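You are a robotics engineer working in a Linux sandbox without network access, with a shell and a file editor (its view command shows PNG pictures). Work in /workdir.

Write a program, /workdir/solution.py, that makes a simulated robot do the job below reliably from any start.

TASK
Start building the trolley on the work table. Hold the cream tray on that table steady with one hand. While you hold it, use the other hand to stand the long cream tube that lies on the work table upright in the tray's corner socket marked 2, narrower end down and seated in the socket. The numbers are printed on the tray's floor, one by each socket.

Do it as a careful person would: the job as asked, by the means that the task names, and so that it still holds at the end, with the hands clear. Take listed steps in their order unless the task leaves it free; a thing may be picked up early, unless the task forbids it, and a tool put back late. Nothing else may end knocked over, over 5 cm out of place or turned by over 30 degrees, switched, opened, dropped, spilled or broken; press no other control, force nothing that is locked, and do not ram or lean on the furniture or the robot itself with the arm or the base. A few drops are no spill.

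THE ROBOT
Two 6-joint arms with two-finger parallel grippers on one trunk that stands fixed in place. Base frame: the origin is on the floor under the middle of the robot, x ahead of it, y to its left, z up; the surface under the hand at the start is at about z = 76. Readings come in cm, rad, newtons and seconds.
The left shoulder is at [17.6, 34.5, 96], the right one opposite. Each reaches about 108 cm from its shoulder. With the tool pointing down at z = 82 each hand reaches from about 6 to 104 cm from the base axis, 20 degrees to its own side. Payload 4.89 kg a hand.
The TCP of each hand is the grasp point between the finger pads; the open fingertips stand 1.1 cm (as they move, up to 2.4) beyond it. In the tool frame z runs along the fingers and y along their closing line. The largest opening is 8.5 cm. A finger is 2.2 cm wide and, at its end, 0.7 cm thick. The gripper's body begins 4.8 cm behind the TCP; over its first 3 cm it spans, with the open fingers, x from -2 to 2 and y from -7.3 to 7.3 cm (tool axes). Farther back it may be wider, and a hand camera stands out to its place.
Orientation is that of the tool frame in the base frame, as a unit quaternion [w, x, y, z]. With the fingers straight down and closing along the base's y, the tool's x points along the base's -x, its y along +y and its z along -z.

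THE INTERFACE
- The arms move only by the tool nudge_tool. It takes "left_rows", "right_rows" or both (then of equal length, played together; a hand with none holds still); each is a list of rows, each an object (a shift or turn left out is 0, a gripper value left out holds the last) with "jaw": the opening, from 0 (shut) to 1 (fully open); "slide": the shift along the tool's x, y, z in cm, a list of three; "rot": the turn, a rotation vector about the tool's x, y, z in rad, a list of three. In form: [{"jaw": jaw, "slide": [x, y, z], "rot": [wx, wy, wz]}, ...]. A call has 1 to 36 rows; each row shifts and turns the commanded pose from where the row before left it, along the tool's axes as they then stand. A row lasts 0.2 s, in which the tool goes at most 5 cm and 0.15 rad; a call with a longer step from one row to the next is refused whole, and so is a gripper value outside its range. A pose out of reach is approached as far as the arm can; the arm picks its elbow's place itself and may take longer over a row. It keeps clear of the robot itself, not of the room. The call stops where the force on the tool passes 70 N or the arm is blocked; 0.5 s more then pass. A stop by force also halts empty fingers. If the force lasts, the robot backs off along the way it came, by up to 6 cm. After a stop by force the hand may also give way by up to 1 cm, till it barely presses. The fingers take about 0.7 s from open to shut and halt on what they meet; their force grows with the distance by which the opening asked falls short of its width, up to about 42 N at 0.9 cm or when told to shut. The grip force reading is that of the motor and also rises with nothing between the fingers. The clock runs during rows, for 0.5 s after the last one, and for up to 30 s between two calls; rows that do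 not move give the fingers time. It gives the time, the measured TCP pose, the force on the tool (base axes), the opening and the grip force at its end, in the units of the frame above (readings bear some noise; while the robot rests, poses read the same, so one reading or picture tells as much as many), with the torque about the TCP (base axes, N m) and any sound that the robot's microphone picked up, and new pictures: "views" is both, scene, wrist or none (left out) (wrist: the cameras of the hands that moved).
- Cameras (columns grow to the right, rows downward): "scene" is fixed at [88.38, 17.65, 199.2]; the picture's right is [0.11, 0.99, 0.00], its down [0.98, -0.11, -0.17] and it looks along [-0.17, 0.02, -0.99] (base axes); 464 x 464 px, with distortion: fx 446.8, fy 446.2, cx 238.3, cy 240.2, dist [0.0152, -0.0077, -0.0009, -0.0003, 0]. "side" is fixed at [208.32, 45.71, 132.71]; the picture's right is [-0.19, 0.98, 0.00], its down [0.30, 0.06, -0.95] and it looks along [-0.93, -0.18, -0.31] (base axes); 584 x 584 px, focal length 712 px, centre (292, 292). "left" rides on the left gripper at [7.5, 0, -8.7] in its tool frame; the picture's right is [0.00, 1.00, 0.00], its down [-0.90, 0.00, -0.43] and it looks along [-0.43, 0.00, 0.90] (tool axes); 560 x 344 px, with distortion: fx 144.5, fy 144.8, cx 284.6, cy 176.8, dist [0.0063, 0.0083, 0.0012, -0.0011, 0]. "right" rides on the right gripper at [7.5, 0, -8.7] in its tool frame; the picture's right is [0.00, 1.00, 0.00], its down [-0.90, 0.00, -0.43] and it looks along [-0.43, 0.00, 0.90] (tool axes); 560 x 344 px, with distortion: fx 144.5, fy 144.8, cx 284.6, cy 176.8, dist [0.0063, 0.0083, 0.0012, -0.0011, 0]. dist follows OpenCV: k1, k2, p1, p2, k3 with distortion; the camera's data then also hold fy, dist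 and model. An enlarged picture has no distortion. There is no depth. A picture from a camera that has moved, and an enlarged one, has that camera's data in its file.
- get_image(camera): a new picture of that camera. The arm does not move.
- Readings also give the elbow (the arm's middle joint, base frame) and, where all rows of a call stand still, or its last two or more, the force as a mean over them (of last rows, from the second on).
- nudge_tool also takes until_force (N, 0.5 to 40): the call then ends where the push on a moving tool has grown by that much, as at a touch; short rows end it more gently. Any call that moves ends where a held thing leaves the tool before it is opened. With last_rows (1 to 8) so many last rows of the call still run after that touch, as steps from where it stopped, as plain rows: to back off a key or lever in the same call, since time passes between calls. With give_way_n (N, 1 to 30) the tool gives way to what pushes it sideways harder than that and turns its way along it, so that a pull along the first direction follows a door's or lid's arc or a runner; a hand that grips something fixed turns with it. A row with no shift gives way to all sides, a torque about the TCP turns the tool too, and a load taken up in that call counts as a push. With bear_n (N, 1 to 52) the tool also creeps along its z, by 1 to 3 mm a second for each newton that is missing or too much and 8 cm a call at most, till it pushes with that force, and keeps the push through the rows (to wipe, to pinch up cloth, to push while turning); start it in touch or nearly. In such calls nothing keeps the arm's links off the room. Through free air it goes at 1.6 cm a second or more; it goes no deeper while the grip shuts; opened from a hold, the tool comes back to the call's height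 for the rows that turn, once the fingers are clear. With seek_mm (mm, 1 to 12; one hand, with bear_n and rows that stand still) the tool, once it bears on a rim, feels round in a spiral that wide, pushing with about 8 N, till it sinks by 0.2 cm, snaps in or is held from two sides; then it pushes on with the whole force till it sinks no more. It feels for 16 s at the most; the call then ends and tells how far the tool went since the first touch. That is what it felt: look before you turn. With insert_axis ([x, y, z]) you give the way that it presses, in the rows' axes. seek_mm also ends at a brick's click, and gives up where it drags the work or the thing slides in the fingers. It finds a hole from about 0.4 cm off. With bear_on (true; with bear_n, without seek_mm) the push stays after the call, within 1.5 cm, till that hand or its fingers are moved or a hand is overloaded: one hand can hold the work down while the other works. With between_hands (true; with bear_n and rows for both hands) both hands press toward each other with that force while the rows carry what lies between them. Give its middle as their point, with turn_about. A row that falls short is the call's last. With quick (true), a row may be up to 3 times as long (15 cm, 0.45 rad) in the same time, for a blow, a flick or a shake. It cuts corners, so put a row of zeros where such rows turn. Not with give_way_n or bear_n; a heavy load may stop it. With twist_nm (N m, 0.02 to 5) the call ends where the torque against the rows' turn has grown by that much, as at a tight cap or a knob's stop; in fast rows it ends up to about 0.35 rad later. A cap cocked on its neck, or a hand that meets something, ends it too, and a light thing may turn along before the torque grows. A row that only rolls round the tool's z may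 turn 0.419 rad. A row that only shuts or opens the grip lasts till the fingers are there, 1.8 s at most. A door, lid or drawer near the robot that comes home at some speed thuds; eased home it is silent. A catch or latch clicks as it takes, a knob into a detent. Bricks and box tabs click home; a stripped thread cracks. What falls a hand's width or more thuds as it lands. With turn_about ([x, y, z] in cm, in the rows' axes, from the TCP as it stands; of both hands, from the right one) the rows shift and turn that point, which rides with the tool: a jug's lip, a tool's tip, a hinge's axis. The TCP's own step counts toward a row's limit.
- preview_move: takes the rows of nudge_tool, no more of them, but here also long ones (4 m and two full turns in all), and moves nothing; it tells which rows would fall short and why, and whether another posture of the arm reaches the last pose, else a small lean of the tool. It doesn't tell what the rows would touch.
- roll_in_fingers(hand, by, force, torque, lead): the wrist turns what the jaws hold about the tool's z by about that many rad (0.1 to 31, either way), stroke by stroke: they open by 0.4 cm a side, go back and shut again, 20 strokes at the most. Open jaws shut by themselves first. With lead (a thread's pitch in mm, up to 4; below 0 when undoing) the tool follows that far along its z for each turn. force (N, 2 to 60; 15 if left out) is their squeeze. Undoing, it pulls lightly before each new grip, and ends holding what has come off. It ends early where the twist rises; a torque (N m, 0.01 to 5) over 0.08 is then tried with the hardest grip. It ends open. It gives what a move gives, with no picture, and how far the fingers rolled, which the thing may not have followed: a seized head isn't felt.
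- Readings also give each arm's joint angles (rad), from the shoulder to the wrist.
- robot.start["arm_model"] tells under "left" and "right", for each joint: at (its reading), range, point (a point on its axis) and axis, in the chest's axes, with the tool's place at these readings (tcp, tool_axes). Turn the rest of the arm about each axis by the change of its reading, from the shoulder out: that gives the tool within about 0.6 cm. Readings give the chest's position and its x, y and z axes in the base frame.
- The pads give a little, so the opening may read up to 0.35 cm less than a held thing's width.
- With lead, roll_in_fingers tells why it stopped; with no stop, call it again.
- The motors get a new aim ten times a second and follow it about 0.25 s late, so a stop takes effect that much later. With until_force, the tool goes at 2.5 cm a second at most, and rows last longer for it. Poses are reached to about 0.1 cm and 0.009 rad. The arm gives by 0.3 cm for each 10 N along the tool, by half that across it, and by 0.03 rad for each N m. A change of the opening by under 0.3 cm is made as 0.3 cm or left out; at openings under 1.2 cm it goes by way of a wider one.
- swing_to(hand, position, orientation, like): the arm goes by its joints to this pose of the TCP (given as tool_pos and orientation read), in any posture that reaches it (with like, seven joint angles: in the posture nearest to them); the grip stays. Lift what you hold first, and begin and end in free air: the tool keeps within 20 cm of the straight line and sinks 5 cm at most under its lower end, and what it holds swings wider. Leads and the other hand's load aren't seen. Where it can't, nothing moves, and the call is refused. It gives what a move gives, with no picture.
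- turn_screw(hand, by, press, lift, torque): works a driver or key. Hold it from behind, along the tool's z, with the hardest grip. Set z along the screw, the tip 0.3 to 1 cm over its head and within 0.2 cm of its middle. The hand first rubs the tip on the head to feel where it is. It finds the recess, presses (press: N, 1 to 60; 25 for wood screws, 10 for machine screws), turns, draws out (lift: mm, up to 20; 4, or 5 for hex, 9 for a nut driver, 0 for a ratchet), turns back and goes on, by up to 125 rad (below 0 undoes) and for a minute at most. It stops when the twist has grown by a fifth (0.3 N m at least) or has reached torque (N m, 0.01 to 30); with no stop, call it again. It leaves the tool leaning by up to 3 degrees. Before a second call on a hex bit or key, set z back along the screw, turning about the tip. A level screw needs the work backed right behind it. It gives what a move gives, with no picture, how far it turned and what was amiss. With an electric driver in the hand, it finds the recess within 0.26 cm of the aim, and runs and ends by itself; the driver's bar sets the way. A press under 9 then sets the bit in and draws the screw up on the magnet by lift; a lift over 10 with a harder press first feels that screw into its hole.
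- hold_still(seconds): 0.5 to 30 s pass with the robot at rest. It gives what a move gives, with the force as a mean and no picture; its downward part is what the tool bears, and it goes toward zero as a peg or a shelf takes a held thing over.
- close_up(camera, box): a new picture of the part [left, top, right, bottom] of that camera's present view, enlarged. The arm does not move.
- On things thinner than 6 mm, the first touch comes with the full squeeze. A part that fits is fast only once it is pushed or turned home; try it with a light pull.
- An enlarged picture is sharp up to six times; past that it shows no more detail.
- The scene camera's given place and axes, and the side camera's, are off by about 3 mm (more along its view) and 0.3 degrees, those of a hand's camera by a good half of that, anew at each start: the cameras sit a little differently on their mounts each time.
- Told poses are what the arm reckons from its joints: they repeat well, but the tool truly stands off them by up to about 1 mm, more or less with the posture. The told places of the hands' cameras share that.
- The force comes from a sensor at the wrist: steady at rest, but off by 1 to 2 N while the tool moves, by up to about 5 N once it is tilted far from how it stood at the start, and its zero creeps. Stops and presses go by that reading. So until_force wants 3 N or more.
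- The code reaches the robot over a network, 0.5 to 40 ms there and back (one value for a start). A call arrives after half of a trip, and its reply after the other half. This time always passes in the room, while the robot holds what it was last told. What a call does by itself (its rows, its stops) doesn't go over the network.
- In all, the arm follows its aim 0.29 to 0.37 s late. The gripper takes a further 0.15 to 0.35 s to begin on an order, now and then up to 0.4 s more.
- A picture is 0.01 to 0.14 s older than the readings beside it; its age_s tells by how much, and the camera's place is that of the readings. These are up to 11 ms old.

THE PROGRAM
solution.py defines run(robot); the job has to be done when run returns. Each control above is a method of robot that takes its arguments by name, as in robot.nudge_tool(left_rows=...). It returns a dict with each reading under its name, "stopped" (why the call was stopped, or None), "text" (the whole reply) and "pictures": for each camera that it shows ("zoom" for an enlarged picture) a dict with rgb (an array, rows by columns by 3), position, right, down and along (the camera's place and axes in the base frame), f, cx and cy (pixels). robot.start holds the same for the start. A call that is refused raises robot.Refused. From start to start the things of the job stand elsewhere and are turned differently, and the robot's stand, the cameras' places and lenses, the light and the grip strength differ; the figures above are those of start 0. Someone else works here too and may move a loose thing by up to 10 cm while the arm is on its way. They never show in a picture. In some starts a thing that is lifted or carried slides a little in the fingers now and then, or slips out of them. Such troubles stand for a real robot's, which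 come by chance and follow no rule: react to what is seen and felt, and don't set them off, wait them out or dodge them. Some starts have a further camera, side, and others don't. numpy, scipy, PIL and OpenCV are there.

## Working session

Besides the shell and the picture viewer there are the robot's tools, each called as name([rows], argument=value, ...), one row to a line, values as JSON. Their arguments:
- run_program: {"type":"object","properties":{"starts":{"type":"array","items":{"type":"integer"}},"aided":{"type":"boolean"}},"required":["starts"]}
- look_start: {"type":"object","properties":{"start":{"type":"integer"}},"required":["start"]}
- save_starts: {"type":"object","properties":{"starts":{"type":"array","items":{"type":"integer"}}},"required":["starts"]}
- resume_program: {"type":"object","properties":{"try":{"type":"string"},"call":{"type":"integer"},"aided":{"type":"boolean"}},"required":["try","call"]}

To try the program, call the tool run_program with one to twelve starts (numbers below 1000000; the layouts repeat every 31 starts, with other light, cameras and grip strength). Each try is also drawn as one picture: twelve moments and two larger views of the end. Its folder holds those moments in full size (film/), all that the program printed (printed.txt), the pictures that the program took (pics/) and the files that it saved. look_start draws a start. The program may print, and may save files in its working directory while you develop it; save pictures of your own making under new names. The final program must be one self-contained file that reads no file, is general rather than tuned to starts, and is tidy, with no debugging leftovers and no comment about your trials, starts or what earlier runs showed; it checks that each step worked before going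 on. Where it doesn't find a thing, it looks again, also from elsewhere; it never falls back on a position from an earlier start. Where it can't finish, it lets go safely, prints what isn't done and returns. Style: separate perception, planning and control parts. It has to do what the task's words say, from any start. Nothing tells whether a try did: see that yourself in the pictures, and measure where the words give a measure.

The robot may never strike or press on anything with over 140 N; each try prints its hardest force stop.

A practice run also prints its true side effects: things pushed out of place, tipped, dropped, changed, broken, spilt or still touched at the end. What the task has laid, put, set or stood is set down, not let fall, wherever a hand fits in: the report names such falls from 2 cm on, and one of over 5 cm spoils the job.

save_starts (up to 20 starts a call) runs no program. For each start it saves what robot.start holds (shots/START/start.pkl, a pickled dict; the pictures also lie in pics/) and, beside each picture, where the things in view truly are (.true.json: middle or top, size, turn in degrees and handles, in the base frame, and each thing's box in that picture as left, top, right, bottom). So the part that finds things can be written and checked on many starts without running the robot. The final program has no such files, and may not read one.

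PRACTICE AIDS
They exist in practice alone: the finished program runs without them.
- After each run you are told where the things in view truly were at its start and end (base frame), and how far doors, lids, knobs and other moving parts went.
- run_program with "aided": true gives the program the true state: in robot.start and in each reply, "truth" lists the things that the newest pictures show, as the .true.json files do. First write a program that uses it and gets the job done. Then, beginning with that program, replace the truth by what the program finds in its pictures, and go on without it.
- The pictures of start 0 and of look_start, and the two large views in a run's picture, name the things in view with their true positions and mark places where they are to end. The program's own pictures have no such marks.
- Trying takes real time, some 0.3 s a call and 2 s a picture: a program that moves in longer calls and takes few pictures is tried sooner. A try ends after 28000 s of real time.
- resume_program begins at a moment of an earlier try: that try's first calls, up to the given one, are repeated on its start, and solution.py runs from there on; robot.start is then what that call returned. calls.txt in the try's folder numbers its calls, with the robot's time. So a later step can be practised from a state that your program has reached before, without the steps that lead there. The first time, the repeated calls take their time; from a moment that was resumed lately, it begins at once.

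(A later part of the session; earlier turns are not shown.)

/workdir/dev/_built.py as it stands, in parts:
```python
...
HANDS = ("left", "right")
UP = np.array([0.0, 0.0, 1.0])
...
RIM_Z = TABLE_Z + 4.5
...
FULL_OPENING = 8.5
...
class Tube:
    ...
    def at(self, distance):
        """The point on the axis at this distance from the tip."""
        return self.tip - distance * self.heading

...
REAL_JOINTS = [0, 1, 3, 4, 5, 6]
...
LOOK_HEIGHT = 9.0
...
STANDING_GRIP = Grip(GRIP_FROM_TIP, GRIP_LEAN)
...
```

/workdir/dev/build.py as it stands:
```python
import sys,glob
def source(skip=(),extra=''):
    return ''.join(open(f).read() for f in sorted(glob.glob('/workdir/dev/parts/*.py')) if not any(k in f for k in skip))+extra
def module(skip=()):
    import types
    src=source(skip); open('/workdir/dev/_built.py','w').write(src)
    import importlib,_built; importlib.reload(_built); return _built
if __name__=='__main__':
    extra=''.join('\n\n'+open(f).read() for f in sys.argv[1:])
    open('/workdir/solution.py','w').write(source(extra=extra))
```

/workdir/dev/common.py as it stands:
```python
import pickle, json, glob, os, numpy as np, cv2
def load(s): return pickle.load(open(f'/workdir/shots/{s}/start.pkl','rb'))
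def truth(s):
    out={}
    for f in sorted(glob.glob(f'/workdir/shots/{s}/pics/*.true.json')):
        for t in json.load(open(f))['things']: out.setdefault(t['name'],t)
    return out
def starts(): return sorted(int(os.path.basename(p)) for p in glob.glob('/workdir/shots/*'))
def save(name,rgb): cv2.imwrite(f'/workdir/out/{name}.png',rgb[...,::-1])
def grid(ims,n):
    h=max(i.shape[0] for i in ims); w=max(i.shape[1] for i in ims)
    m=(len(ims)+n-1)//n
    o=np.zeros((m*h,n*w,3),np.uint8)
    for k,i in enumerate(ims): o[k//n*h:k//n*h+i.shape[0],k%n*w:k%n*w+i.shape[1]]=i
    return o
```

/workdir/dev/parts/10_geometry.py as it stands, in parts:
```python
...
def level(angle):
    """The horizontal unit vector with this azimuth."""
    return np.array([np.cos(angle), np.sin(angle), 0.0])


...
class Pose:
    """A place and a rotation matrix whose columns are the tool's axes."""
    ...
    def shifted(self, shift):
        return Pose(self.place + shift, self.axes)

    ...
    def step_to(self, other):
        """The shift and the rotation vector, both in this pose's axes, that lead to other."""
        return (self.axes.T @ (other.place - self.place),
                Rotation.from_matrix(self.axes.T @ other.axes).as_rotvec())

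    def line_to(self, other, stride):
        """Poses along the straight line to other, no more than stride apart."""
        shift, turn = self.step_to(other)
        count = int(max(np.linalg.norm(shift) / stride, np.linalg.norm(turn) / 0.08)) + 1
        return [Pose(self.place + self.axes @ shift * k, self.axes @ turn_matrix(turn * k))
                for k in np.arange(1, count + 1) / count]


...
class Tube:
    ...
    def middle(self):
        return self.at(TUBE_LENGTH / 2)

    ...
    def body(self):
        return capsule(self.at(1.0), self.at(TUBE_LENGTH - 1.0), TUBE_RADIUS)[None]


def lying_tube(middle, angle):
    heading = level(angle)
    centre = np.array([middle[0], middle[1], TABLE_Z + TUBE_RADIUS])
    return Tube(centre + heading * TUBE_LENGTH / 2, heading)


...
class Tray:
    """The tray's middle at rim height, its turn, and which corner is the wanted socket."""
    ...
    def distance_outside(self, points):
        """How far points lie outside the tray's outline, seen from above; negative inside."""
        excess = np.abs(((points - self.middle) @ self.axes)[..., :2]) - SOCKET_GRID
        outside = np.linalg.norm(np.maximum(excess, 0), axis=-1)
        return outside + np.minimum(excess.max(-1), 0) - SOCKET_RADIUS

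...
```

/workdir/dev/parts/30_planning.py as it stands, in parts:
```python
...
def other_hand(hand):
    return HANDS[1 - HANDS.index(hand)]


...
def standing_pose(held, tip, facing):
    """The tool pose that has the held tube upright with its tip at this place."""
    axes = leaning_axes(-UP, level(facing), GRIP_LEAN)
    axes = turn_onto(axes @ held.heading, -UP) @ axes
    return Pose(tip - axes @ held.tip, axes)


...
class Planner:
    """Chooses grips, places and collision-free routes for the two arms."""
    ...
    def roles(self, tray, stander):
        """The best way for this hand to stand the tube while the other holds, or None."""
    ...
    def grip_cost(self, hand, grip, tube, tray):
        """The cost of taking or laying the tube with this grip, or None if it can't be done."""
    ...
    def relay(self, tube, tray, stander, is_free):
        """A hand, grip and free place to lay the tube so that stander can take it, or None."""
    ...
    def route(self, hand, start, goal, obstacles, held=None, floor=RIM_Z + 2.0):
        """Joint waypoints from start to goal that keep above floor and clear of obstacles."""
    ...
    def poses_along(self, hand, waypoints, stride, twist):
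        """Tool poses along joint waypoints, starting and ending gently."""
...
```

```bash
cd /workdir/dev/parts; cat > 40_control.py <<'E'
# ======================================================================================
# Control
# ======================================================================================

MAX_ROWS = 36


class Driver:
    """Turns poses into calls of the robot and keeps its newest readings."""

    def __init__(self, robot):
        self.robot = robot
        self.readings = robot.start

    def pose(self, hand):
        w, x, y, z = self.readings[f"{hand}_orientation"]
        return Pose(np.array(self.readings[f"{hand}_tool_pos"]),
                    Rotation.from_quat([x, y, z, w]).as_matrix())

    def joints(self, hand):
        return np.array(self.readings[f"{hand}_joint angles"])[REAL_JOINTS]

    def opening(self, hand):
        return self.readings[f"{hand}_grip_width"]

    def force(self, hand):
        return np.array(self.readings[f"{hand}_wrist_force"])

    def _nudge(self, **arguments):
        self.readings = self.robot.nudge_tool(**arguments)
        return self.readings["stopped"]

    def _rows(self, hand, poses):
        steps = (a.step_to(b) for a, b in zip([self.pose(hand), *poses], poses))
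        return [{"slide": shift.tolist(), "rot": turn.tolist()} for shift, turn in steps]

    def follow(self, paths, **options):
        """Runs each hand through its poses; gives the reason if that was stopped."""
        for first in range(0, max(map(len, paths.values())), MAX_ROWS):
            rows = {f"{hand}_rows": self._rows(hand, poses[first:first + MAX_ROWS])
                    for hand, poses in paths.items() if len(poses) > first}
            count = max(map(len, rows.values()))
            stopped = self._nudge(**{name: some + [{}] * (count - len(some))
                                     for name, some in rows.items()}, **options)
            if stopped:
                return stopped
        return None

    def straight(self, hand, goal, stride=1.5, **options):
        return self.follow({hand: self.pose(hand).line_to(goal, stride)}, **options)

    def set_jaws(self, hand, opening):
        self._nudge(**{f"{hand}_rows": [{"jaw": opening / FULL_OPENING}, {}, {}]})

    def rest(self, seconds=0.5):
        self.readings = self.robot.hold_still(seconds=seconds)


E
cd ..; cat > exp1.py <<'E'
import pickle
def run(robot):
    D=Driver(robot); P=Planner(robot.start); shots=[]
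    def true():
        t={x['name']:x for x in D.readings['truth']}
        return t
    def things():
        t=true(); tr=t['base tray']; tu=t['trolley post']
        return Tray(np.array([*tr['centre'][:2],RIM_Z]),np.radians(tr['yaw']),0), lying_tube(tu['centre'],np.radians(tu['yaw']-90))
    def log(tag,h):
        r=D.readings; print(tag,'t',r['t'],h,r[h+'_tool_pos'],'F',r[h+'_wrist_force'],'T',r[h+'_torque'],'w',r[h+'_grip_width'],r[h+'_gripper_force'],'stop',r['stopped'],[l for l in r['text'].split('\n') if not l.startswith(('t:','left_','right_','chest','left joints','right joints'))])
    def snap(tag,cam,box=None):
        r=robot.get_image(camera=cam) if box is None else robot.close_up(camera=cam,box=box)
        shots.append((tag,cam,list(r['pictures'].values())[0],{k:v for k,v in D.readings.items() if k!='pictures'},r.get('truth')))
        print('   snap',tag,cam,[t for t in r.get('truth',[]) if t['name']!='base tray socket number 2'])
        pickle.dump(shots,open('shots.pkl','wb'))
    def go(h,goal,held=None,floor=RIM_Z+2):
        o=other_hand(h); q=goal if isinstance(goal,np.ndarray) else P.arms[h].joints(goal)
        w=P.route(h,D.joints(h),q,P.arms[o].body(D.joints(o)),held,floor)
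        poses=P.poses_along(h,w,4.0 if held is None else 3,0.12 if held is None else .1)
        D.follow({h:poses}); log(f'go({len(w)},{len(poses)})',h); print('    err',np.round(np.concatenate(D.pose(h).step_to(poses[-1])),3))
    tray,tube=things()
    for h in HANDS: go(h,P.arms[h].park)
    snap('parked','scene')
    rs=[r for r in (P.roles(tray,h) for h in HANDS) if r]
    R=min(rs,key=lambda r:r.cost+(3 if P.grip_cost(r.stander,STANDING_GRIP,tube,tray) is None else 0))
    h=R.stander; o=R.holder; print(R)
    def take(h,grip,tube):
        g=grip.pose(tube); go(h,g.shifted(LOOK_HEIGHT*UP)); snap('pick_look',h); snap('pick_look',h,[140,20,420,190]); snap('pick_look','scene')
        D.straight(h,g.shifted(3*UP)); snap('pick_near',h)
        D.straight(h,g,0.5,until_force=8); log('down',h)
        D.set_jaws(h,0); log('shut',h); snap('gripped',h); snap('gripped',h,[160,0,410,200])
        D.straight(h,g.shifted(LOOK_HEIGHT*UP)); log('lifted',h); D.rest(); log('rest',h); snap('lifted',h); snap('lifted',h,[160,0,410,200])
    if P.grip_cost(h,STANDING_GRIP,tube,tray) is None:
        free=lambda t: tray.distance_outside(np.array([t.at(k) for k in np.linspace(0,34,8)])).min()>9 and min(t.tip[0],t.at(34)[0])>tube.middle[0]-18
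        m,grip,laid=P.relay(tube,tray,h,free); print(m,grip,laid)
        take(m,grip,tube)
        g=grip.pose(laid); go(m,g.shifted(LOOK_HEIGHT*UP),grip.held)
        D.straight(m,g.shifted(1*UP)); D.straight(m,g.shifted(-0.5*UP),0.2,until_force=4); log('laid',m)
        D.set_jaws(m,FULL_OPENING); log('open',m); snap('laid',m)
        D.straight(m,g.shifted(LOOK_HEIGHT*UP)); go(m,P.arms[m].park); snap('laid','scene')
        D.readings=dict(D.readings,truth=shots[-1][4]); tube=things()[1]
    take(h,STANDING_GRIP,tube); held=STANDING_GRIP.held
    wait=standing_pose(held,tray.socket+8*UP-10*level(R.facing),R.facing)
    go(h,wait,held); snap('wait',h); snap('wait',h,[160,0,410,200])
    hp=R.hold.pose(tray); go(o,hp.shifted(LOOK_HEIGHT*UP)); snap('hold_look',o); snap('hold_look','scene')
    D.set_jaws(o,5.0)
    D.straight(o,hp.shifted(3*UP)); D.straight(o,hp,0.5,until_force=8); log('hold down',o)
    D.set_jaws(o,0); log('hold shut',o); snap('hold',o); snap('hold','side')
    D._nudge(**{o+'_rows':[{}]*5},bear_n=8,bear_on=True); log('bear',o)
    D.rest(); log('rest',o)
    for dz in (4,1.5,0.5):
        D.straight(h,standing_pose(held,tray.socket+dz*UP,R.facing)); log('hover',h); snap(f'hover{dz}',h); snap(f'hover{dz}',h,[230,0,340,100])
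    D.straight(h,standing_pose(held,tray.socket-2.6*UP,R.facing),0.15,until_force=8); log('insert',h); log('   ',o); snap('ins',h,[230,0,340,100])
    D.rest(); log('rest',h)
    D.straight(h,standing_pose(held,tray.socket-2.8*UP,R.facing),0.1,until_force=25); log('push',h); log('   ',o); snap('push',h,[230,0,340,100])
    D.rest(); log('rest',h); snap('push','side')
    D.set_jaws(h,FULL_OPENING); log('open',h); snap('open',h)
    D.straight(h,D.pose(h).shifted(3*UP-9*level(R.facing))); snap('back',h); snap('back',h,[230,50,340,200])
    D.set_jaws(o,5.0); log('open',o); D.straight(o,hp.shifted(LOOK_HEIGHT*UP)); snap('end','scene')
E
python3 build.py exp1.py
```

```text
(no output)
```

run_program(starts=[24], aided=true)

```text
start 24: the program ran to its end; ended at 96 s after 77 calls; force stops 2, the hardest at 84 N; side effects: none; picture: runs/004_start24/film.png
truly, at the start (base frame, cm): base tray middle [84.3, 30.2, 78.3], turned 18.0 degrees; trolley post middle [75.2, -15.1, 77.7], turned -124.0 degrees; base tray socket number 2 top [107.8, 11.6, 78.5], turned 18.0 degrees
truly, at the end (base frame, cm): base tray middle [84.3, 30.2, 78.3], turned 18.0 degrees; trolley post middle [111.8, -19.5, 77.8], turned 149.0 degrees; base tray socket number 2 top [107.8, 11.6, 78.5], turned 18.0 degrees
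top None ['stops so far: 2, the hardest at 84 N']
push t 86.9 left [106.97, 12.1, 89.76] F [-2.1, 1.0, 0.1] T [-0.08, -0.14, 0.1] w 0.0 0.0 stop None ['stops so far: 2, the hardest at 84 N']
    t 86.9 right [84.97, -5.88, 87.76] F [0.6, 1.0, 0.0] T [-0.16, 0.05, -0.03] w 0.0 17.7 stop None ['stops so far: 2, the hardest at 84 N']
   snap push left [{'name': 'base tray', 'centre': [84.3, 30.2, 78.3], 'size': [37.2, 54.2, 4.5], 'yaw': 18.0, 'tilt': 0, 'foot_top_z': [76.0, 80.5]}, {'name': 'trolley post', 'centre': [111.8, -19.5, 77.8], 'size': [3.5, 3.5, 34.0], 'yaw': 149.0, 'tilt': 90, 'foot_top_z': [75.4, 80.1]}]
rest t 88.0 left [106.97, 12.09, 89.77] F [-2.0, 1.2, -0.2] T [-0.11, -0.15, 0.08] w 0.0 0.1 stop None ['stops so far: 2, the hardest at 84 N']
   snap push side [{'name': 'base tray', 'centre': [84.3, 30.2, 78.3], 'size': [37.2, 54.2, 4.5], 'yaw': 18.0, 'tilt': 0, 'foot_top_z': [76.0, 80.5]}, {'name': 'trolley post', 'centre': [111.8, -19.5, 77.8], 'size': [3.5, 3.5, 34.0], 'yaw': 149.0, 'tilt': 90, 'foot_top_z': [75.4, 80.1]}]
open t 90.3 left [106.97, 12.09, 89.77] F [-2.0, 0.8, -0.1] T [-0.08, -0.14, 0.11] w 8.52 0.0 stop None ['stops so far: 2, the hardest at 84 N']
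   snap open left [{'name': 'base tray', 'centre': [84.3, 30.2, 78.3], 'size': [37.2, 54.2, 4.5], 'yaw': 18.0, 'tilt': 0, 'foot_top_z': [76.0, 80.5]}, {'name': 'trolley post', 'centre': [111.8, -19.5, 77.8], 'size': [3.5, 3.5, 34.0], 'yaw': 149.0, 'tilt': 90, 'foot_top_z': [75.4, 80.1]}]
   snap back left [{'name': 'base tray', 'centre': [84.3, 30.2, 78.3], 'size': [37.2, 54.2, 4.5], 'yaw': 18.0, 'tilt': 0, 'foot_top_z': [76.0, 80.5]}, {'name': 'trolley post', 'centre': [111.8, -19.5, 77.8], 'size': [3.5, 3.5, 34.0], 'yaw': 149.0, 'tilt': 90, 'foot_top_z': [75.4, 80.1]}]
   snap back left [{'name': 'base tray', 'centre': [84.3, 30.2, 78.3], 'size': [37.2, 54.2, 4.5], 'yaw': 18.0, 'tilt': 0, 'foot_top_z': [76.0, 80.5]}, {'name': 'trolley post', 'centre': [111.8, -19.5, 77.8], 'size': [3.5, 3.5, 34.0], 'yaw': 149.0, 'tilt': 90, 'foot_top_z': [75.4, 80.1]}]
open t 94.3 right [84.97, -5.88, 87.76] F [0.6, 0.8, -0.1] T [-0.12, 0.06, -0.02] w 5.04 0.1 stop None ['stops so far: 2, the hardest at 84 N']
   snap end scene [{'name': 'base tray', 'centre': [84.3, 30.2, 78.3], 'size': [37.2, 54.2, 4.5], 'yaw': 18.0, 'tilt': 0, 'foot_top_z': [76.0, 80.5]}, {'name': 'trolley post', 'centre': [111.8, -19.5, 77.8], 'size': [3.5, 3.5, 34.0], 'yaw': 149.0, 'tilt': 90, 'foot_top_z': [75.4, 80.1]}]
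```

```bash
cd /workdir; cat > dev/pr.py <<'E'
import sys,re
for l in open(sys.argv[1]):
    l=l.rstrip()
    if l.startswith('   snap'):
        m=re.findall(r"'name': '(\w+ \w+)', 'centre': (\[.*?\]).*?'yaw': (\S+), 'tilt': (\d+)",l); l=' '.join(l.split()[:3]); l='      '+l+' '+' '.join(f'{a[1]} {a[2]} {a[3]}' for a in m)
    print(l[:230])
E
python3 dev/pr.py runs/004_start24/printed.txt | head -90
```

```text
go(2,12) t 3.1 left [41.36, 61.96, 107.91] F [0.0, -0.9, 0.1] T [0.12, -0.01, 0.0] w 8.52 0.0 stop None []
    err [-0.027 -0.    -0.014 -0.001 -0.004 -0.001]
go(2,14) t 6.6 right [41.34, -61.99, 107.94] F [0.6, -0.4, -0.1] T [0.05, 0.07, -0.01] w 8.52 0.0 stop None []
    err [-0.032  0.035  0.017  0.004 -0.001 -0.003]
      snap parked scene [84.3, 30.2, 78.3] 18.0 0 [75.2, -15.1, 77.7] -124.0 90
Roles(stander='left', facing=np.float64(-0.6576356494526853), hold=Hold(local=Pose(place=array([-10.5, -25.9,  -0.7]), axes=array([[-0.96592583,  0.        ,  0.25881905],
       [ 0.        ,  1.        ,  0.        ],
       [-0.25881905,  0.        , -0.96592583]]))), cost=np.float64(2.279286062575215))
right Grip(from_tip=17.0, lean=np.float64(0.0), camera_to=1) Tube(tip=array([ 69.59992377, -31.52073905,  77.75      ]), heading=array([ 0.25881905, -0.96592583,  0.        ]))
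go(2,19) t 11.8 right [75.07, -15.05, 87.51] F [0.1, -0.5, 0.0] T [0.07, 0.01, 0.02] w 8.52 0.0 stop None []
    err [-0.136  0.028 -0.24  -0.011 -0.001  0.005]
      snap pick_look right [84.3, 30.2, 78.3] 18.0 0 [75.2, -15.1, 77.7] -124.0 90
      snap pick_look right [84.3, 30.2, 78.3] 18.0 0 [75.2, -15.1, 77.7] -124.0 90
      snap pick_look scene [84.3, 30.2, 78.3] 18.0 0 [75.2, -15.1, 77.7] -124.0 90
      snap pick_near right [84.3, 30.2, 78.3] 18.0 0 [75.2, -15.1, 77.7] -124.0 90
down t 15.4 right [75.24, -15.18, 78.73] F [0.1, -0.1, 0.5] T [0.02, 0.02, 0.01] w 8.52 0.1 stop None []
shut t 17.5 right [75.24, -15.17, 78.73] F [0.3, -0.2, 0.5] T [0.06, 0.07, 0.01] w 3.44 31.5 stop None []
      snap gripped right [84.3, 30.2, 78.3] 18.0 0 [75.2, -15.1, 77.7] -124.0 90
      snap gripped right [84.3, 30.2, 78.3] 18.0 0 [75.2, -15.1, 77.7] -124.0 90
lifted t 19.6 right [75.16, -15.15, 87.8] F [-0.5, -0.2, -0.8] T [0.01, -0.07, -0.01] w 3.44 31.9 stop None []
rest t 20.6 right [75.16, -15.15, 87.79] F [-0.2, -0.1, -0.8] T [0.0, -0.02, 0.0] w 3.44 32.4 stop None []
      snap lifted right [84.3, 30.2, 78.3] 18.0 0 [75.1, -15.1, 86.8] -124.0 90
      snap lifted right [84.3, 30.2, 78.3] 18.0 0 [75.1, -15.1, 86.8] -124.0 90
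go(2,27) t 26.7 right [65.16, -15.02, 87.76] F [0.7, 0.1, -0.6] T [0.02, 0.1, -0.01] w 3.44 32.1 stop None []
    err [ 0.088 -0.018  0.01  -0.002  0.001 -0.004]
laid t 30.8 right [65.25, -15.12, 78.73] F [0.5, 0.3, 0.6] T [-0.05, 0.05, 0.01] w 3.44 31.7 stop stopped in row 8 (right hand): the force on the tool changed by as much as was asked; the commanded pose now lies on the row's line,
open t 32.8 right [65.24, -15.12, 78.71] F [0.2, 0.3, 0.3] T [-0.05, 0.04, 0.01] w 8.48 0.1 stop None []
      snap laid right [84.3, 30.2, 78.3] 18.0 0 [65.3, -15.2, 77.7] 15.0 90
go(2,22) t 40.0 right [41.53, -62.13, 107.75] F [0.4, 0.5, -0.2] T [-0.06, 0.07, 0.0] w 8.48 0.1 stop None []
    err [ 0.201  0.057 -0.174  0.006  0.007  0.005]
      snap laid scene [84.3, 30.2, 78.3] 18.0 0 [65.3, -15.2, 77.7] 15.0 90
go(2,28) t 46.3 left [66.61, -20.05, 87.81] F [-0.8, 0.5, -0.3] T [-0.06, -0.1, 0.06] w 8.52 0.0 stop None []
    err [-0.051  0.01   0.04   0.003 -0.001 -0.002]
      snap pick_look left [84.3, 30.2, 78.3] 18.0 0 [65.3, -15.2, 77.7] 15.0 90
      snap pick_look left [84.3, 30.2, 78.3] 18.0 0 [65.3, -15.2, 77.7] 15.0 90
      snap pick_look scene [84.3, 30.2, 78.3] 18.0 0 [65.3, -15.2, 77.7] 15.0 90
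      snap pick_near left [84.3, 30.2, 78.3] 18.0 0 [65.3, -15.2, 77.7] 15.0 90
down t 50.1 left [66.63, -20.0, 78.72] F [-0.4, 0.5, -0.1] T [-0.04, -0.05, 0.01] w 8.52 0.1 stop None []
shut t 52.4 left [66.63, -20.01, 78.73] F [-0.6, 0.9, 0.2] T [-0.2, -0.11, 0.03] w 3.44 31.4 stop None []
      snap gripped left [84.3, 30.2, 78.3] 18.0 0 [65.3, -15.2, 77.7] 15.0 90
      snap gripped left [84.3, 30.2, 78.3] 18.0 0 [65.3, -15.2, 77.7] 15.0 90
lifted t 54.5 left [66.65, -20.0, 87.82] F [-0.6, 0.5, -1.1] T [-0.1, -0.08, 0.02] w 3.44 31.8 stop None []
rest t 55.5 left [66.65, -20.0, 87.82] F [-0.8, 0.7, -1.1] T [-0.12, -0.12, 0.04] w 3.44 31.8 stop None []
      snap lifted left [84.3, 30.2, 78.3] 18.0 0 [65.3, -15.2, 86.8] 16.0 90
      snap lifted left [84.3, 30.2, 78.3] 18.0 0 [65.3, -15.2, 86.8] 16.0 90
go(2,30) t 58.7 left [83.63, -6.93, 92.88] F [-1.3, 0.4, -0.1] T [-0.03, -0.14, 0.09] w 0.0 18.5 stop stopped in row 13 (left hand): the held thing left the tool; the commanded pose is now the measured one ['stopped in row 13 (lef
    err [-26.886  -1.536 -14.258   0.067  -0.431   1.545]
      snap wait left [84.3, 30.2, 78.3] 18.0 0 [100.9, -13.8, 77.8] 152.0 90
      snap wait left [84.3, 30.2, 78.3] 18.0 0 [101.3, -14.0, 77.8] 152.0 90
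go(2,25) t 63.8 right [84.28, -9.5, 93.55] F [2.0, -5.2, -0.9] T [-0.02, 0.02, 0.02] w 8.44 0.1 stop stopped in row 24 (left hand): the force on the tool passed its limit at 84 N (the readings are from after the stop) (hand on the
    err [ 0.41  11.768  5.248  0.017 -0.032 -0.091]
      snap hold_look right [84.3, 30.2, 78.3] 18.0 0 [111.8, -19.5, 77.8] 149.0 90
      snap hold_look scene [84.3, 30.2, 78.3] 18.0 0 [111.8, -19.5, 77.8] 149.0 90
hold down t 68.6 right [84.22, -6.28, 90.86] F [1.5, -1.6, 0.8] T [-0.03, 0.12, -0.05] w 5.08 0.0 stop stopped in row 3 (right hand): the force on the tool changed by as much as was asked (hand on the other arm); the commanded pos
hold shut t 70.5 right [84.19, -6.24, 90.88] F [1.0, 0.5, -0.5] T [-0.07, 0.09, -0.01] w 0.0 17.6 stop None ['stops so far: 2, the hardest at 84 N']
      snap hold right [84.3, 30.2, 78.3] 18.0 0 [111.8, -19.5, 77.8] 149.0 90
      snap hold side [84.3, 30.2, 78.3] 18.0 0 [111.8, -19.5, 77.8] 149.0 90
bear t 72.2 right [84.62, -6.03, 89.23] F [0.8, 0.8, -0.4] T [-0.12, 0.07, -0.02] w 0.0 17.6 stop None ['stops so far: 2, the hardest at 84 N']
rest t 73.2 right [84.75, -5.96, 88.59] F [1.1, 0.6, -0.5] T [-0.09, 0.11, 0.0] w 0.0 18.1 stop None ['stops so far: 2, the hardest at 84 N']
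hover t 78.1 left [106.89, 12.19, 96.53] F [-2.0, 0.9, 0.0] T [-0.07, -0.14, 0.1] w 0.0 0.1 stop None ['stops so far: 2, the hardest at 84 N']
      snap hover4 left [84.3, 30.2, 78.3] 18.0 0 [111.8, -19.5, 77.8] 149.0 90
      snap hover4 left [84.3, 30.2, 78.3] 18.0 0 [111.8, -19.5, 77.8] 149.0 90
hover t 79.2 left [106.9, 12.15, 94.07] F [-2.3, 0.9, 0.4] T [-0.02, -0.12, 0.12] w 0.0 0.0 stop None ['stops so far: 2, the hardest at 84 N']
      snap hover1.5 left [84.3, 30.2, 78.3] 18.0 0 [111.8, -19.5, 77.8] 149.0 90
      snap hover1.5 left [84.3, 30.2, 78.3] 18.0 0 [111.8, -19.5, 77.8] 149.0 90
hover t 80.1 left [106.92, 12.18, 92.89] F [-1.9, 0.9, 0.1] T [-0.02, -0.1, 0.09] w 0.0 0.1 stop None ['stops so far: 2, the hardest at 84 N']
      snap hover0.5 left [84.3, 30.2, 78.3] 18.0 0 [111.8, -19.5, 77.8] 149.0 90
      snap hover0.5 left [84.3, 30.2, 78.3] 18.0 0 [111.8, -19.5, 77.8] 149.0 90
insert t 84.8 left [107.0, 12.12, 89.86] F [-2.5, 0.7, 0.0] T [-0.04, -0.18, 0.16] w 0.0 0.1 stop None ['stops so far: 2, the hardest at 84 N']
    t 84.8 right [84.97, -5.88, 87.75] F [0.8, 0.8, 0.0] T [-0.14, 0.09, -0.02] w 0.0 17.7 stop None ['stops so far: 2, the hardest at 84 N']
      snap ins left [84.3, 30.2, 78.3] 18.0 0 [111.8, -19.5, 77.8] 149.0 90
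rest t 85.9 left [107.01, 12.12, 89.85] F [-2.6, 0.9, 0.1] T [-0.05, -0.17, 0.15] w 0.0 0.1 stop None ['stops so far: 2, the hardest at 84 N']
push t 86.9 left [106.97, 12.1, 89.76] F [-2.1, 1.0, 0.1] T [-0.08, -0.14, 0.1] w 0.0 0.0 stop None ['stops so far: 2, the hardest at 84 N']
    t 86.9 right [84.97, -5.88, 87.76] F [0.6, 1.0, 0.0] T [-0.16, 0.05, -0.03] w 0.0 17.7 stop None ['stops so far: 2, the hardest at 84 N']
      snap push left [84.3, 30.2, 78.3] 18.0 0 [111.8, -19.5, 77.8] 149.0 90
rest t 88.0 left [106.97, 12.09, 89.77] F [-2.0, 1.2, -0.2] T [-0.11, -0.15, 0.08] w 0.0 0.1 stop None ['stops so far: 2, the hardest at 84 N']
      snap push side [84.3, 30.2, 78.3] 18.0 0 [111.8, -19.5, 77.8] 149.0 90
open t 90.3 left [106.97, 12.09, 89.77] F [-2.0, 0.8, -0.1] T [-0.08, -0.14, 0.11] w 8.52 0.0 stop None ['stops so far: 2, the hardest at 84 N']
      snap open left [84.3, 30.2, 78.3] 18.0 0 [111.8, -19.5, 77.8] 149.0 90
      snap back left [84.3, 30.2, 78.3] 18.0 0 [111.8, -19.5, 77.8] 149.0 90
      snap back left [84.3, 30.2, 78.3] 18.0 0 [111.8, -19.5, 77.8] 149.0 90
open t 94.3 right [84.97, -5.88, 87.76] F [0.6, 0.8, -0.1] T [-0.12, 0.06, -0.02] w 5.04 0.1 stop None ['stops so far: 2, the hardest at 84 N']
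      snap end scene [84.3, 30.2, 78.3] 18.0 0 [111.8, -19.5, 77.8] 149.0 90
```

View /workdir/runs/004_start24/film.png

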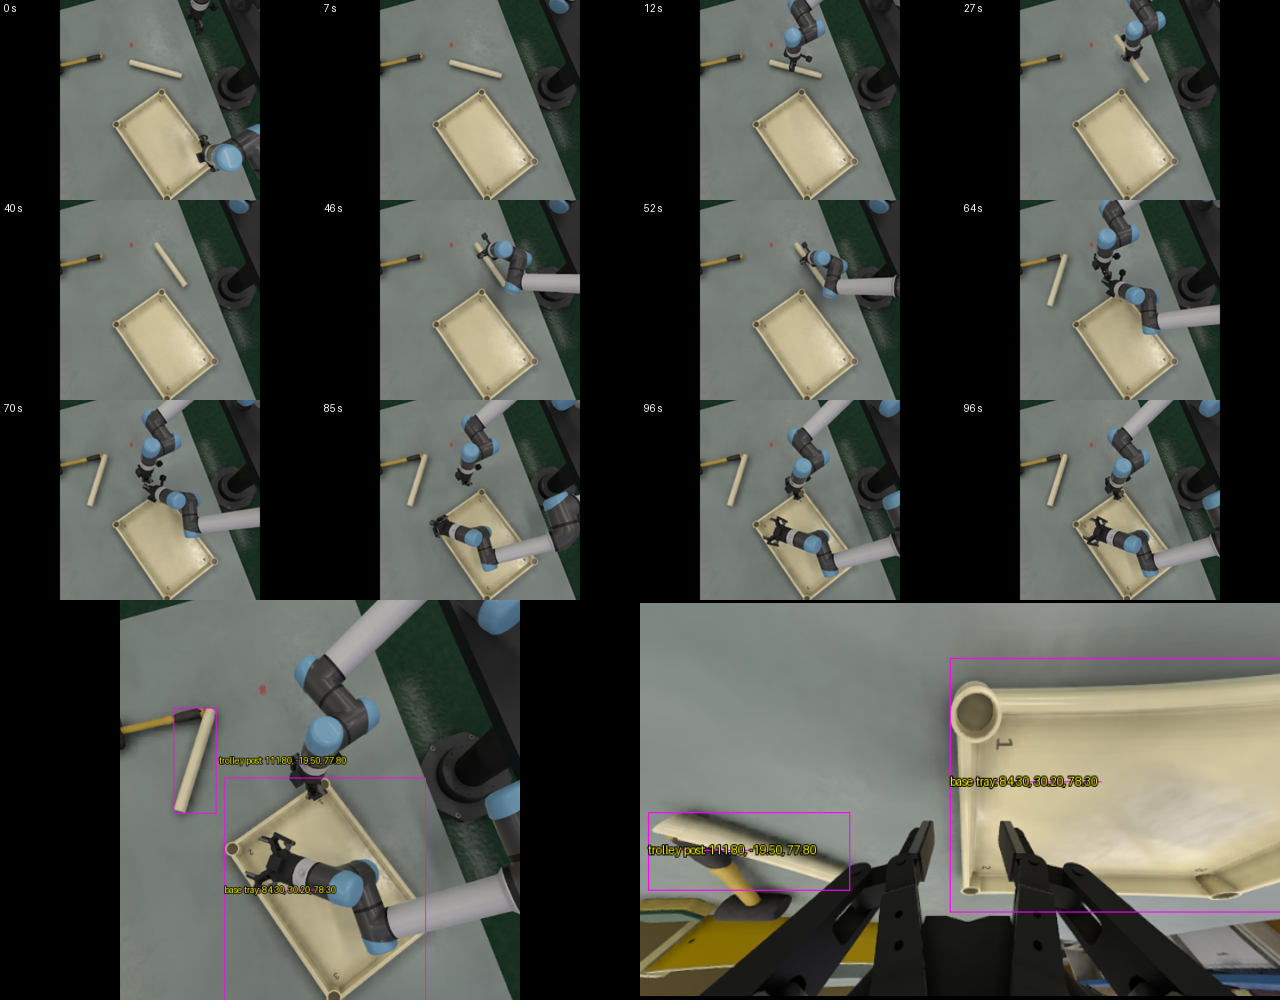

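```bash
cd /workdir/dev; ls ../runs/004_start24; grep -o "stopped in row 13.*" ../runs/004_start24/printed.txt | cut -c1-600; grep -o "stopped in row 8.*" ../runs/004_start24/printed.txt | cut -c1-500; python3 -c "
from common import *
sh=pickle.load(open('/workdir/runs/004_start24/shots.pkl','rb'))
print([(i,s[0],s[1]) for i,s in enumerate(sh)])
save('z',grid([sh[i][2]['rgb'] for i in (1,2,5,11,12,14,15,16,18)],3))
"
```

```text
calls.txt
film
film.png
pics
printed.txt
shots.pkl
solution.py
stopped in row 13 (left hand): the held thing left the tool; the commanded pose is now the measured one ['stopped in row 13 (left hand): the held thing left the tool; the commanded pose is now the measured one']
stopped in row 8 (right hand): the force on the tool changed by as much as was asked; the commanded pose now lies on the row's line, as far along as the tool got ["stopped in row 8 (right hand): the force on the tool changed by as much as was asked; the commanded pose now lies on the row's line, as far along as the tool got"]
[(0, 'parked', 'scene'), (1, 'pick_look', 'right'), (2, 'pick_look', 'right'), (3, 'pick_look', 'scene'), (4, 'pick_near', 'right'), (5, 'gripped', 'right'), (6, 'gripped', 'right'), (7, 'lifted', 'right'), (8, 'lifted', 'right'), (9, 'laid', 'right'), (10, 'laid', 'scene'), (11, 'pick_look', 'left'), (12, 'pick_look', 'left'), (13, 'pick_look', 'scene'), (14, 'pick_near', 'left'), (15, 'gripped', 'left'), (16, 'gripped', 'left'), (17, 'lifted', 'left'), (18, 'lifted', 'left'), (19, 'wait', 'left'), (20, 'wait', 'left'), (21, 'hold_look', 'right'), (22, 'hold_look', 'scene'), (23, 'hold', 'right'), (24, 'hold', 'side'), (25, 'hover4', 'left'), (26, 'hover4', 'left'), (27, 'hover1.5', 'left'), (28, 'hover1.5', 'left'), (29, 'hover0.5', 'left'), (30, 'hover0.5',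 'left'), (31, 'ins', 'left'), (32, 'push', 'left'), (33, 'push', 'side'), (34, 'open', 'left'), (35, 'back', 'left'), (36, 'back', 'left'), (37, 'end', 'scene')]
```

View /workdir/out/z.png

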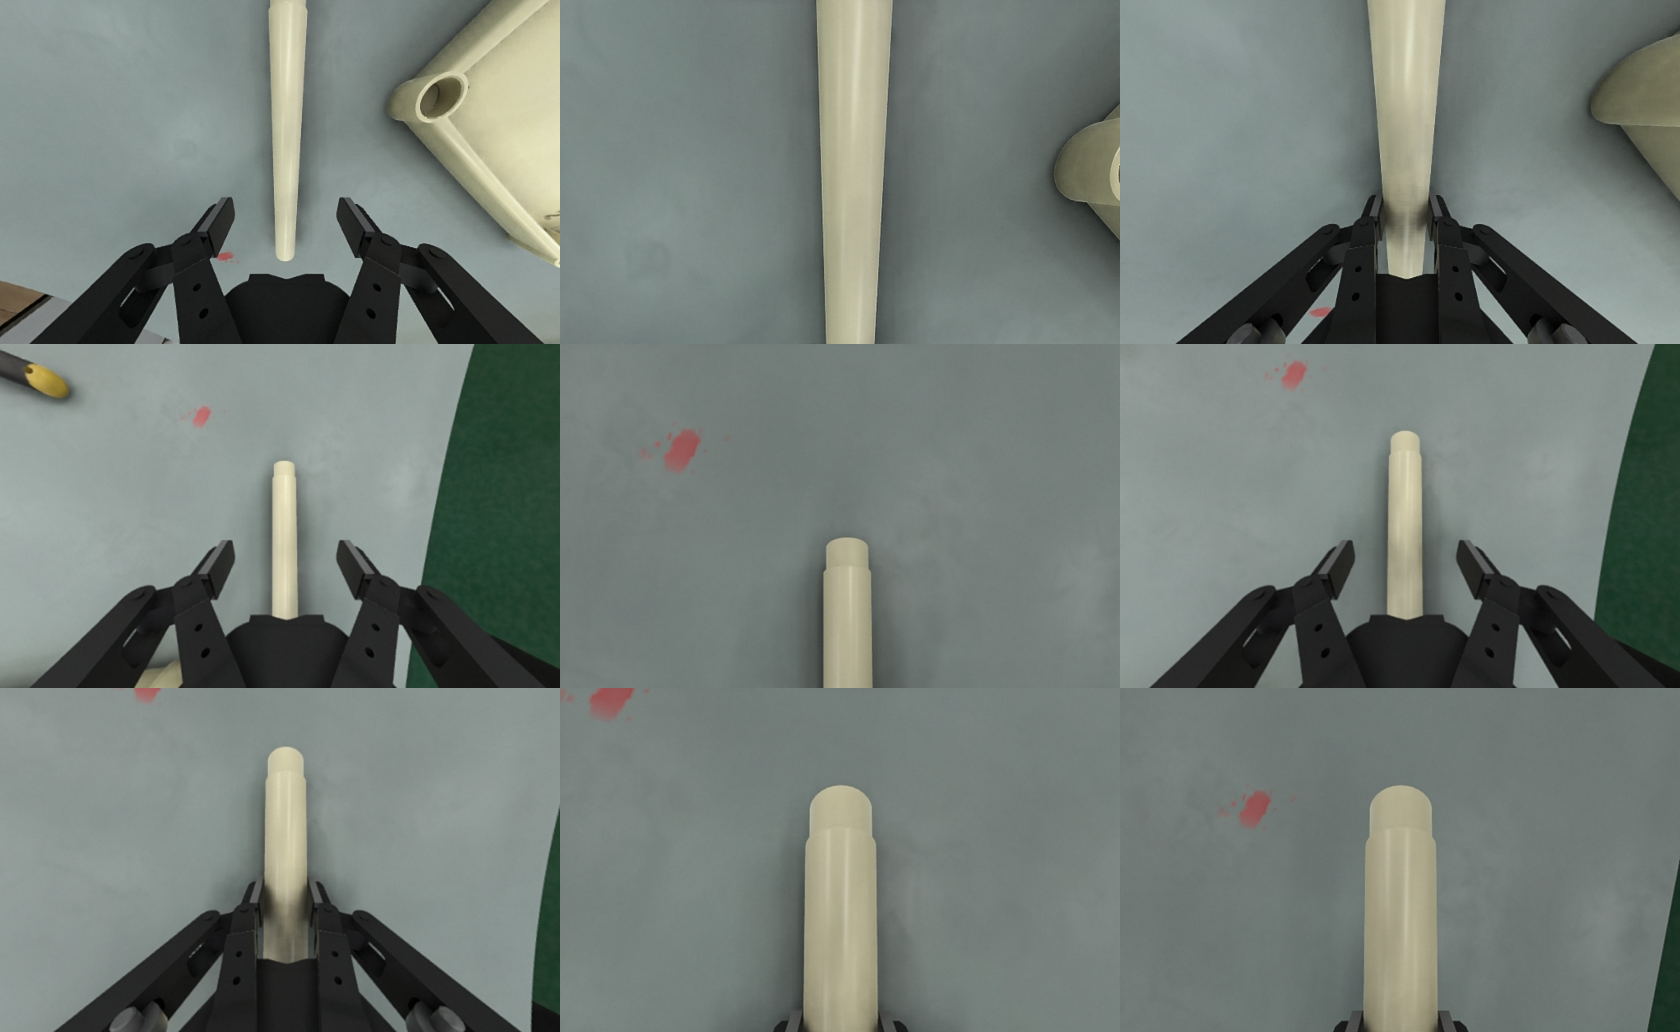

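```bash
cd /workdir/dev; python3 - <<'E'
s=open('exp1.py').read()
s=s.replace("    def go(h,goal","""    def zoom_at(tag,cam,p,half):
        c=robot.start['pictures'].get(cam)
        if c is None: return
        d=p-c['position']; z=d@c['along']; u=c['cx']+c['f']*(d@c['right'])/z; v=c['cy']+c['f']*(d@c['down'])/z; k=c['f']*half/z
        try: snap(tag,cam,[int(u-k),int(v-k),int(u+k),int(v+k)])
        except robot.Refused as e: print('refused',e)
    def go(h,goal""")
s=s.replace("        D.follow({h:poses}); log(","        st=D.follow({h:poses}); log(")
s=s.replace("    tray,tube=things()\n","        if st: raise SystemExit\n    tray,tube=things()\n")
s=s.replace("snap('gripped',h); ","snap('gripped',h); zoom_at('gripped','side',D.pose(h).place,7); ")
s=s.replace("snap('wait',h); ","snap('wait',h); zoom_at('wait','side',D.pose(h).place,7); ")
s=s.replace("snap('hold','side')","zoom_at('hold','side',D.pose(o).place,7)")
s=s.replace("snap('push','side')","zoom_at('push','side',tray.socket,7)")
s=s.replace("def run(robot):","def run(robot):\n    try: run2(robot)\n    except SystemExit: print('gave up')\ndef run2(robot):")
open('exp1.py','w').write(s)
E
python3 build.py exp1.py
```

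```text
(no output)
```

run_program(starts=[0,28,55], aided=true)

```text
start 0: the program ran to its end; ended at 97 s after 80 calls; force stops 0; side effects: tray bottom was pushed out of place; picture: runs/005_start0/film.png
truly, at the start (base frame, cm): base tray middle [93.0, 37.2, 78.3], turned -6.0 degrees; trolley post middle [70.2, -15.1, 77.7], turned -124.0 degrees; base tray socket number 2 top [106.8, 10.6, 78.5], turned -6.0 degrees
truly, at the end (base frame, cm): base tray middle [99.7, 46.0, 78.3], turned 2.0 degrees; trolley post middle [106.7, 10.8, 93.0], turned 108.0 degrees; base tray socket number 2 top [116.9, 21.4, 78.5], turned 2.0 degrees
0.5]}, {'name': 'trolley post', 'centre': [106.6, 10.7, 93.0], 'size': [3.5, 3.5, 34.0], 'yaw': 107.0, 'tilt': 0, 'foot_top_z': [76.0, 110.0]}]
rest t 85.5 left [106.09, 11.28, 89.8] F [-1.3, -2.3, 44.3] T [-0.57, -0.3, 0.26] w 3.44 39.9 stop None []
push t 86.6 left [106.11, 11.3, 89.68] F [-1.2, -4.0, 44.6] T [-0.5, -0.37, 0.22] w 3.44 40.8 stop None []
    t 86.6 right [80.85, 12.48, 78.54] F [-1.2, 1.2, 8.3] T [0.05, 0.12, 0.0] w 0.0 30.1 stop None []
   snap push left [{'name': 'base tray', 'centre': [99.7, 46.0, 78.3], 'size': [37.2, 54.2, 4.5], 'yaw': 2.0, 'tilt': 0, 'foot_top_z': [76.0, 80.5]}, {'name': 'trolley post', 'centre': [106.7, 10.7, 93.0], 'size': [3.5, 3.5, 34.0], 'yaw': 107.0, 'tilt': 0, 'foot_top_z': [76.0, 110.0]}]
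rest t 87.7 left [106.11, 11.3, 89.64] F [-1.3, -3.5, 44.1] T [-0.53, -0.38, 0.2] w 3.44 40.5 stop None []
   snap push side [{'name': 'base tray', 'centre': [99.7, 46.0, 78.3], 'size': [37.2, 54.2, 4.5], 'yaw': 2.0, 'tilt': 0, 'foot_top_z': [76.0, 80.5]}, {'name': 'trolley post', 'centre': [106.7, 10.7, 93.0], 'size': [3.5, 3.5, 34.0], 'yaw': 107.0, 'tilt': 0, 'foot_top_z': [76.0, 110.0]}]
open t 90.0 left [106.22, 11.34, 86.47] F [-0.2, -1.4, -2.3] T [-0.11, -0.22, 0.22] w 8.51 0.1 stop None []
   snap open left [{'name': 'base tray', 'centre': [99.7, 46.0, 78.3], 'size': [37.2, 54.2, 4.5], 'yaw': 2.0, 'tilt': 0, 'foot_top_z': [76.0, 80.5]}, {'name': 'trolley post', 'centre': [106.7, 10.7, 93.0], 'size': [3.5, 3.5, 34.0], 'yaw': 108.0, 'tilt': 0, 'foot_top_z': [76.0, 110.0]}]
   snap back left [{'name': 'base tray', 'centre': [99.7, 46.0, 78.3], 'size': [37.2, 54.2, 4.5], 'yaw': 2.0, 'tilt': 0, 'foot_top_z': [76.0, 80.5]}, {'name': 'trolley post', 'centre': [106.7, 10.7, 93.0], 'size': [3.5, 3.5, 34.0], 'yaw': 108.0, 'tilt': 0, 'foot_top_z': [76.0, 110.0]}]
   snap back left [{'name': 'base tray', 'centre': [99.7, 46.0, 78.3], 'size': [37.2, 54.2, 4.5], 'yaw': 2.0, 'tilt': 0, 'foot_top_z': [76.0, 80.5]}, {'name': 'trolley post', 'centre': [106.7, 10.8, 93.0], 'size': [3.5, 3.5, 34.0], 'yaw': 108.0, 'tilt': 0, 'foot_top_z': [76.0, 110.0]}]
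open t 94.2 right [81.02, 12.44, 78.32] F [1.7, 0.8, 5.1] T [-0.08, 0.1, -0.03] w 5.0 0.5 stop None []
   snap end scene [{'name': 'base tray', 'centre': [99.7, 46.0, 78.3], 'size': [37.2, 54.2, 4.5], 'yaw': 2.0, 'tilt': 0, 'foot_top_z': [76.0, 80.5]}, {'name': 'trolley post', 'centre': [106.7, 10.8, 93.0], 'size': [3.5, 3.5, 34.0], 'yaw': 108.0, 'tilt': 0, 'foot_top_z': [76.0, 110.0]}]

start 28: the program ran to its end; ended at 23 s after 19 calls; force stops 0; side effects: none; picture: runs/005_start28/film.png
truly, at the start (base frame, cm): base tray middle [90.1, 29.5, 78.3], turned -53.0 degrees; trolley post middle [75.2, -15.1, 77.7], turned -124.0 degrees; base tray socket number 2 top [79.9, 1.3, 78.5], turned -53.0 degrees
truly, at the end (base frame, cm): base tray middle [90.1, 29.5, 78.3], turned -53.0 degrees; trolley post middle [69.0, -9.5, 77.8], turned 56.0 degrees; base tray socket number 2 top [79.9, 1.3, 78.5], turned -53.0 degrees
78.3], 'size': [37.2, 54.2, 4.5], 'yaw': -53.0, 'tilt': 0, 'foot_top_z': [76.0, 80.5]}, {'name': 'trolley post', 'centre': [66.9, -11.7, 77.8], 'size': [3.5, 3.5, 34.0], 'yaw': -112.0, 'tilt': 90, 'foot_top_z': [75.8, 79.7]}]
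down t 15.5 right [71.07, -12.31, 78.74] F [-0.9, 2.0, 0.2] T [-0.25, -0.11, 0.1] w 8.53 0.0 stop None []
shut t 17.8 right [71.07, -12.32, 78.74] F [-1.3, 2.4, 1.7] T [-0.26, -0.05, 0.18] w 3.48 29.9 stop None []
   snap gripped right [{'name': 'base tray', 'centre': [90.1, 29.5, 78.3], 'size': [37.2, 54.2, 4.5], 'yaw': -53.0, 'tilt': 0, 'foot_top_z': [76.0, 80.5]}, {'name': 'trolley post', 'centre': [67.7, -10.1, 77.8], 'size': [3.5, 3.5, 34.0], 'yaw': -124.0, 'tilt': 90, 'foot_top_z': [76.0, 79.5]}]
   snap gripped side [{'name': 'base tray', 'centre': [90.1, 29.5, 78.3], 'size': [37.2, 54.2, 4.5], 'yaw': -53.0, 'tilt': 0, 'foot_top_z': [76.0, 80.5]}, {'name': 'trolley post', 'centre': [67.8, -10.1, 77.7], 'size': [3.5, 3.5, 34.0], 'yaw': -125.0, 'tilt': 90, 'foot_top_z': [76.0, 79.5]}]
   snap gripped right [{'name': 'base tray', 'centre': [90.1, 29.5, 78.3], 'size': [37.2, 54.2, 4.5], 'yaw': -53.0, 'tilt': 0, 'foot_top_z': [76.0, 80.5]}, {'name': 'trolley post', 'centre': [67.7, -10.1, 77.8], 'size': [3.5, 3.5, 34.0], 'yaw': -122.0, 'tilt': 90, 'foot_top_z': [76.0, 79.6]}]
lifted t 20.0 right [71.05, -12.3, 87.77] F [-1.6, 1.4, -1.0] T [-0.17, -0.17, 0.02] w 3.48 30.1 stop None []
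rest t 21.0 right [71.05, -12.3, 87.76] F [-1.7, 1.6, -0.6] T [-0.2, -0.21, 0.02] w 3.48 30.0 stop None []
   snap lifted right [{'name': 'base tray', 'centre': [90.1, 29.5, 78.3], 'size': [37.2, 54.2, 4.5], 'yaw': -53.0, 'tilt': 0, 'foot_top_z': [76.0, 80.5]}, {'name': 'trolley post', 'centre': [67.7, -10.1, 86.8], 'size': [3.5, 3.5, 34.0], 'yaw': -105.0, 'tilt': 90, 'foot_top_z': [84.9, 88.6]}]
   snap lifted right [{'name': 'base tray', 'centre': [90.1, 29.5, 78.3], 'size': [37.2, 54.2, 4.5], 'yaw': -53.0, 'tilt': 0, 'foot_top_z': [76.0, 80.5]}, {'name': 'trolley post', 'centre': [67.7, -10.1, 86.8], 'size': [3.5, 3.5, 34.0], 'yaw': -105.0, 'tilt': 90, 'foot_top_z': [84.9, 88.6]}]
go(4,29) t 22.8 right [71.57, -11.86, 91.38] F [-1.6, 1.6, -1.0] T [-0.18, -0.17, 0.03] w 1.92 2.1 stop stopped in row 6 (right hand): the held thing left the tool; the commanded pose is now the measured one ['stopped in row 6 (right hand): the held thing left the tool; the commanded pose is now the measured one']
    err [ 9.371  6.959 -5.165 -0.261 -1.376 -1.017]
gave up

start 55: the program crashed; ended at 41 s after 26 calls; force stops 0; side effects: none; picture: runs/005_start55/film.png
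truly, at the start (base frame, cm): base tray middle [84.3, 30.2, 78.3], turned 18.0 degrees; trolley post middle [75.2, -15.1, 77.7], turned -124.0 degrees; base tray socket number 2 top [107.8, 11.6, 78.5], turned 18.0 degrees
truly, at the end (base frame, cm): base tray middle [84.3, 30.2, 78.3], turned 18.0 degrees; trolley post middle [72.9, -24.2, 77.8], turned -39.0 degrees; base tray socket number 2 top [107.8, 11.6, 78.5], turned 18.0 degrees
 force on the tool changed by as much as was asked; the commanded pose now lies on the row's line, as far along as the tool got"]
open t 34.1 right [65.2, -15.07, 78.38] F [-0.4, -0.2, 0.5] T [0.04, -0.04, -0.02] w 8.51 0.0 stop None []
   snap laid right [{'name': 'base tray', 'centre': [84.3, 30.2, 78.3], 'size': [37.2, 54.2, 4.5], 'yaw': 18.0, 'tilt': 0, 'foot_top_z': [76.0, 80.5]}, {'name': 'trolley post', 'centre': [72.9, -24.2, 77.8], 'size': [3.5, 3.5, 34.0], 'yaw': -39.0, 'tilt': 90, 'foot_top_z': [75.5, 80.0]}]
go(2,22) t 41.3 right [41.43, -62.14, 107.81] F [-0.2, -0.2, 0.2] T [0.03, -0.01, -0.02] w 8.51 0.0 stop None []
    err [ 0.126  0.111 -0.096  0.006  0.     0.003]
   snap laid scene [{'name': 'base tray', 'centre': [84.3, 30.2, 78.3], 'size': [37.2, 54.2, 4.5], 'yaw': 18.0, 'tilt': 0, 'foot_top_z': [76.0, 80.5]}, {'name': 'trolley post', 'centre': [72.9, -24.2, 77.8], 'size': [3.5, 3.5, 34.0], 'yaw': -39.0, 'tilt': 90, 'foot_top_z': [75.5, 80.0]}]
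Traceback (most recent call last):
  File "solution.py", line 612, in run
    try: run2(robot)
         ~~~~^^^^^^^
  File "solution.py", line 662, in run2
    take(h,STANDING_GRIP,tube); held=STANDING_GRIP.held
    ~~~~^^^^^^^^^^^^^^^^^^^^^^
  File "solution.py", line 648, in take
    g=grip.pose(tube); go(h,g.shifted(LOOK_HEIGHT*UP)); snap('pick_look',h); snap('pick_look',h,[140,20,420,190]); snap('pick_look','scene')
                       ~~^^^^^^^^^^^^^^^^^^^^^^^^^^^^^
  File "solution.py", line 637, in go
    w=P.route(h,D.joints(h),q,P.arms[o].body(D.joints(o)),held,floor)
  File "solution.py", line 504, in route
    least = min(0.0, *(self._margin(hand, q, obstacles, held, floor) for q in (start, goal)))
  File "solution.py", line 504, in <genexpr>
    least = min(0.0, *(self._margin(hand, q, obstacles, held, floor) for q in (start, goal)))
                       ~~~~~~~~~~~~^^^^^^^^^^^^^^^^^^^^^^^^^^^^^^^^^
  File "solution.py", line 492, in _margin
    body = arm.body(q)
  File "solution.py", line 289, in body
    pose, elbow, wrist, across, link = self._chain(q)
                                       ~~~~~~~~~~~^^^
  File "solution.py", line 233, in _chain
    out = level(self.side * q[0])
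                            ~^^^
TypeError: 'NoneType' object is not subscriptable
```

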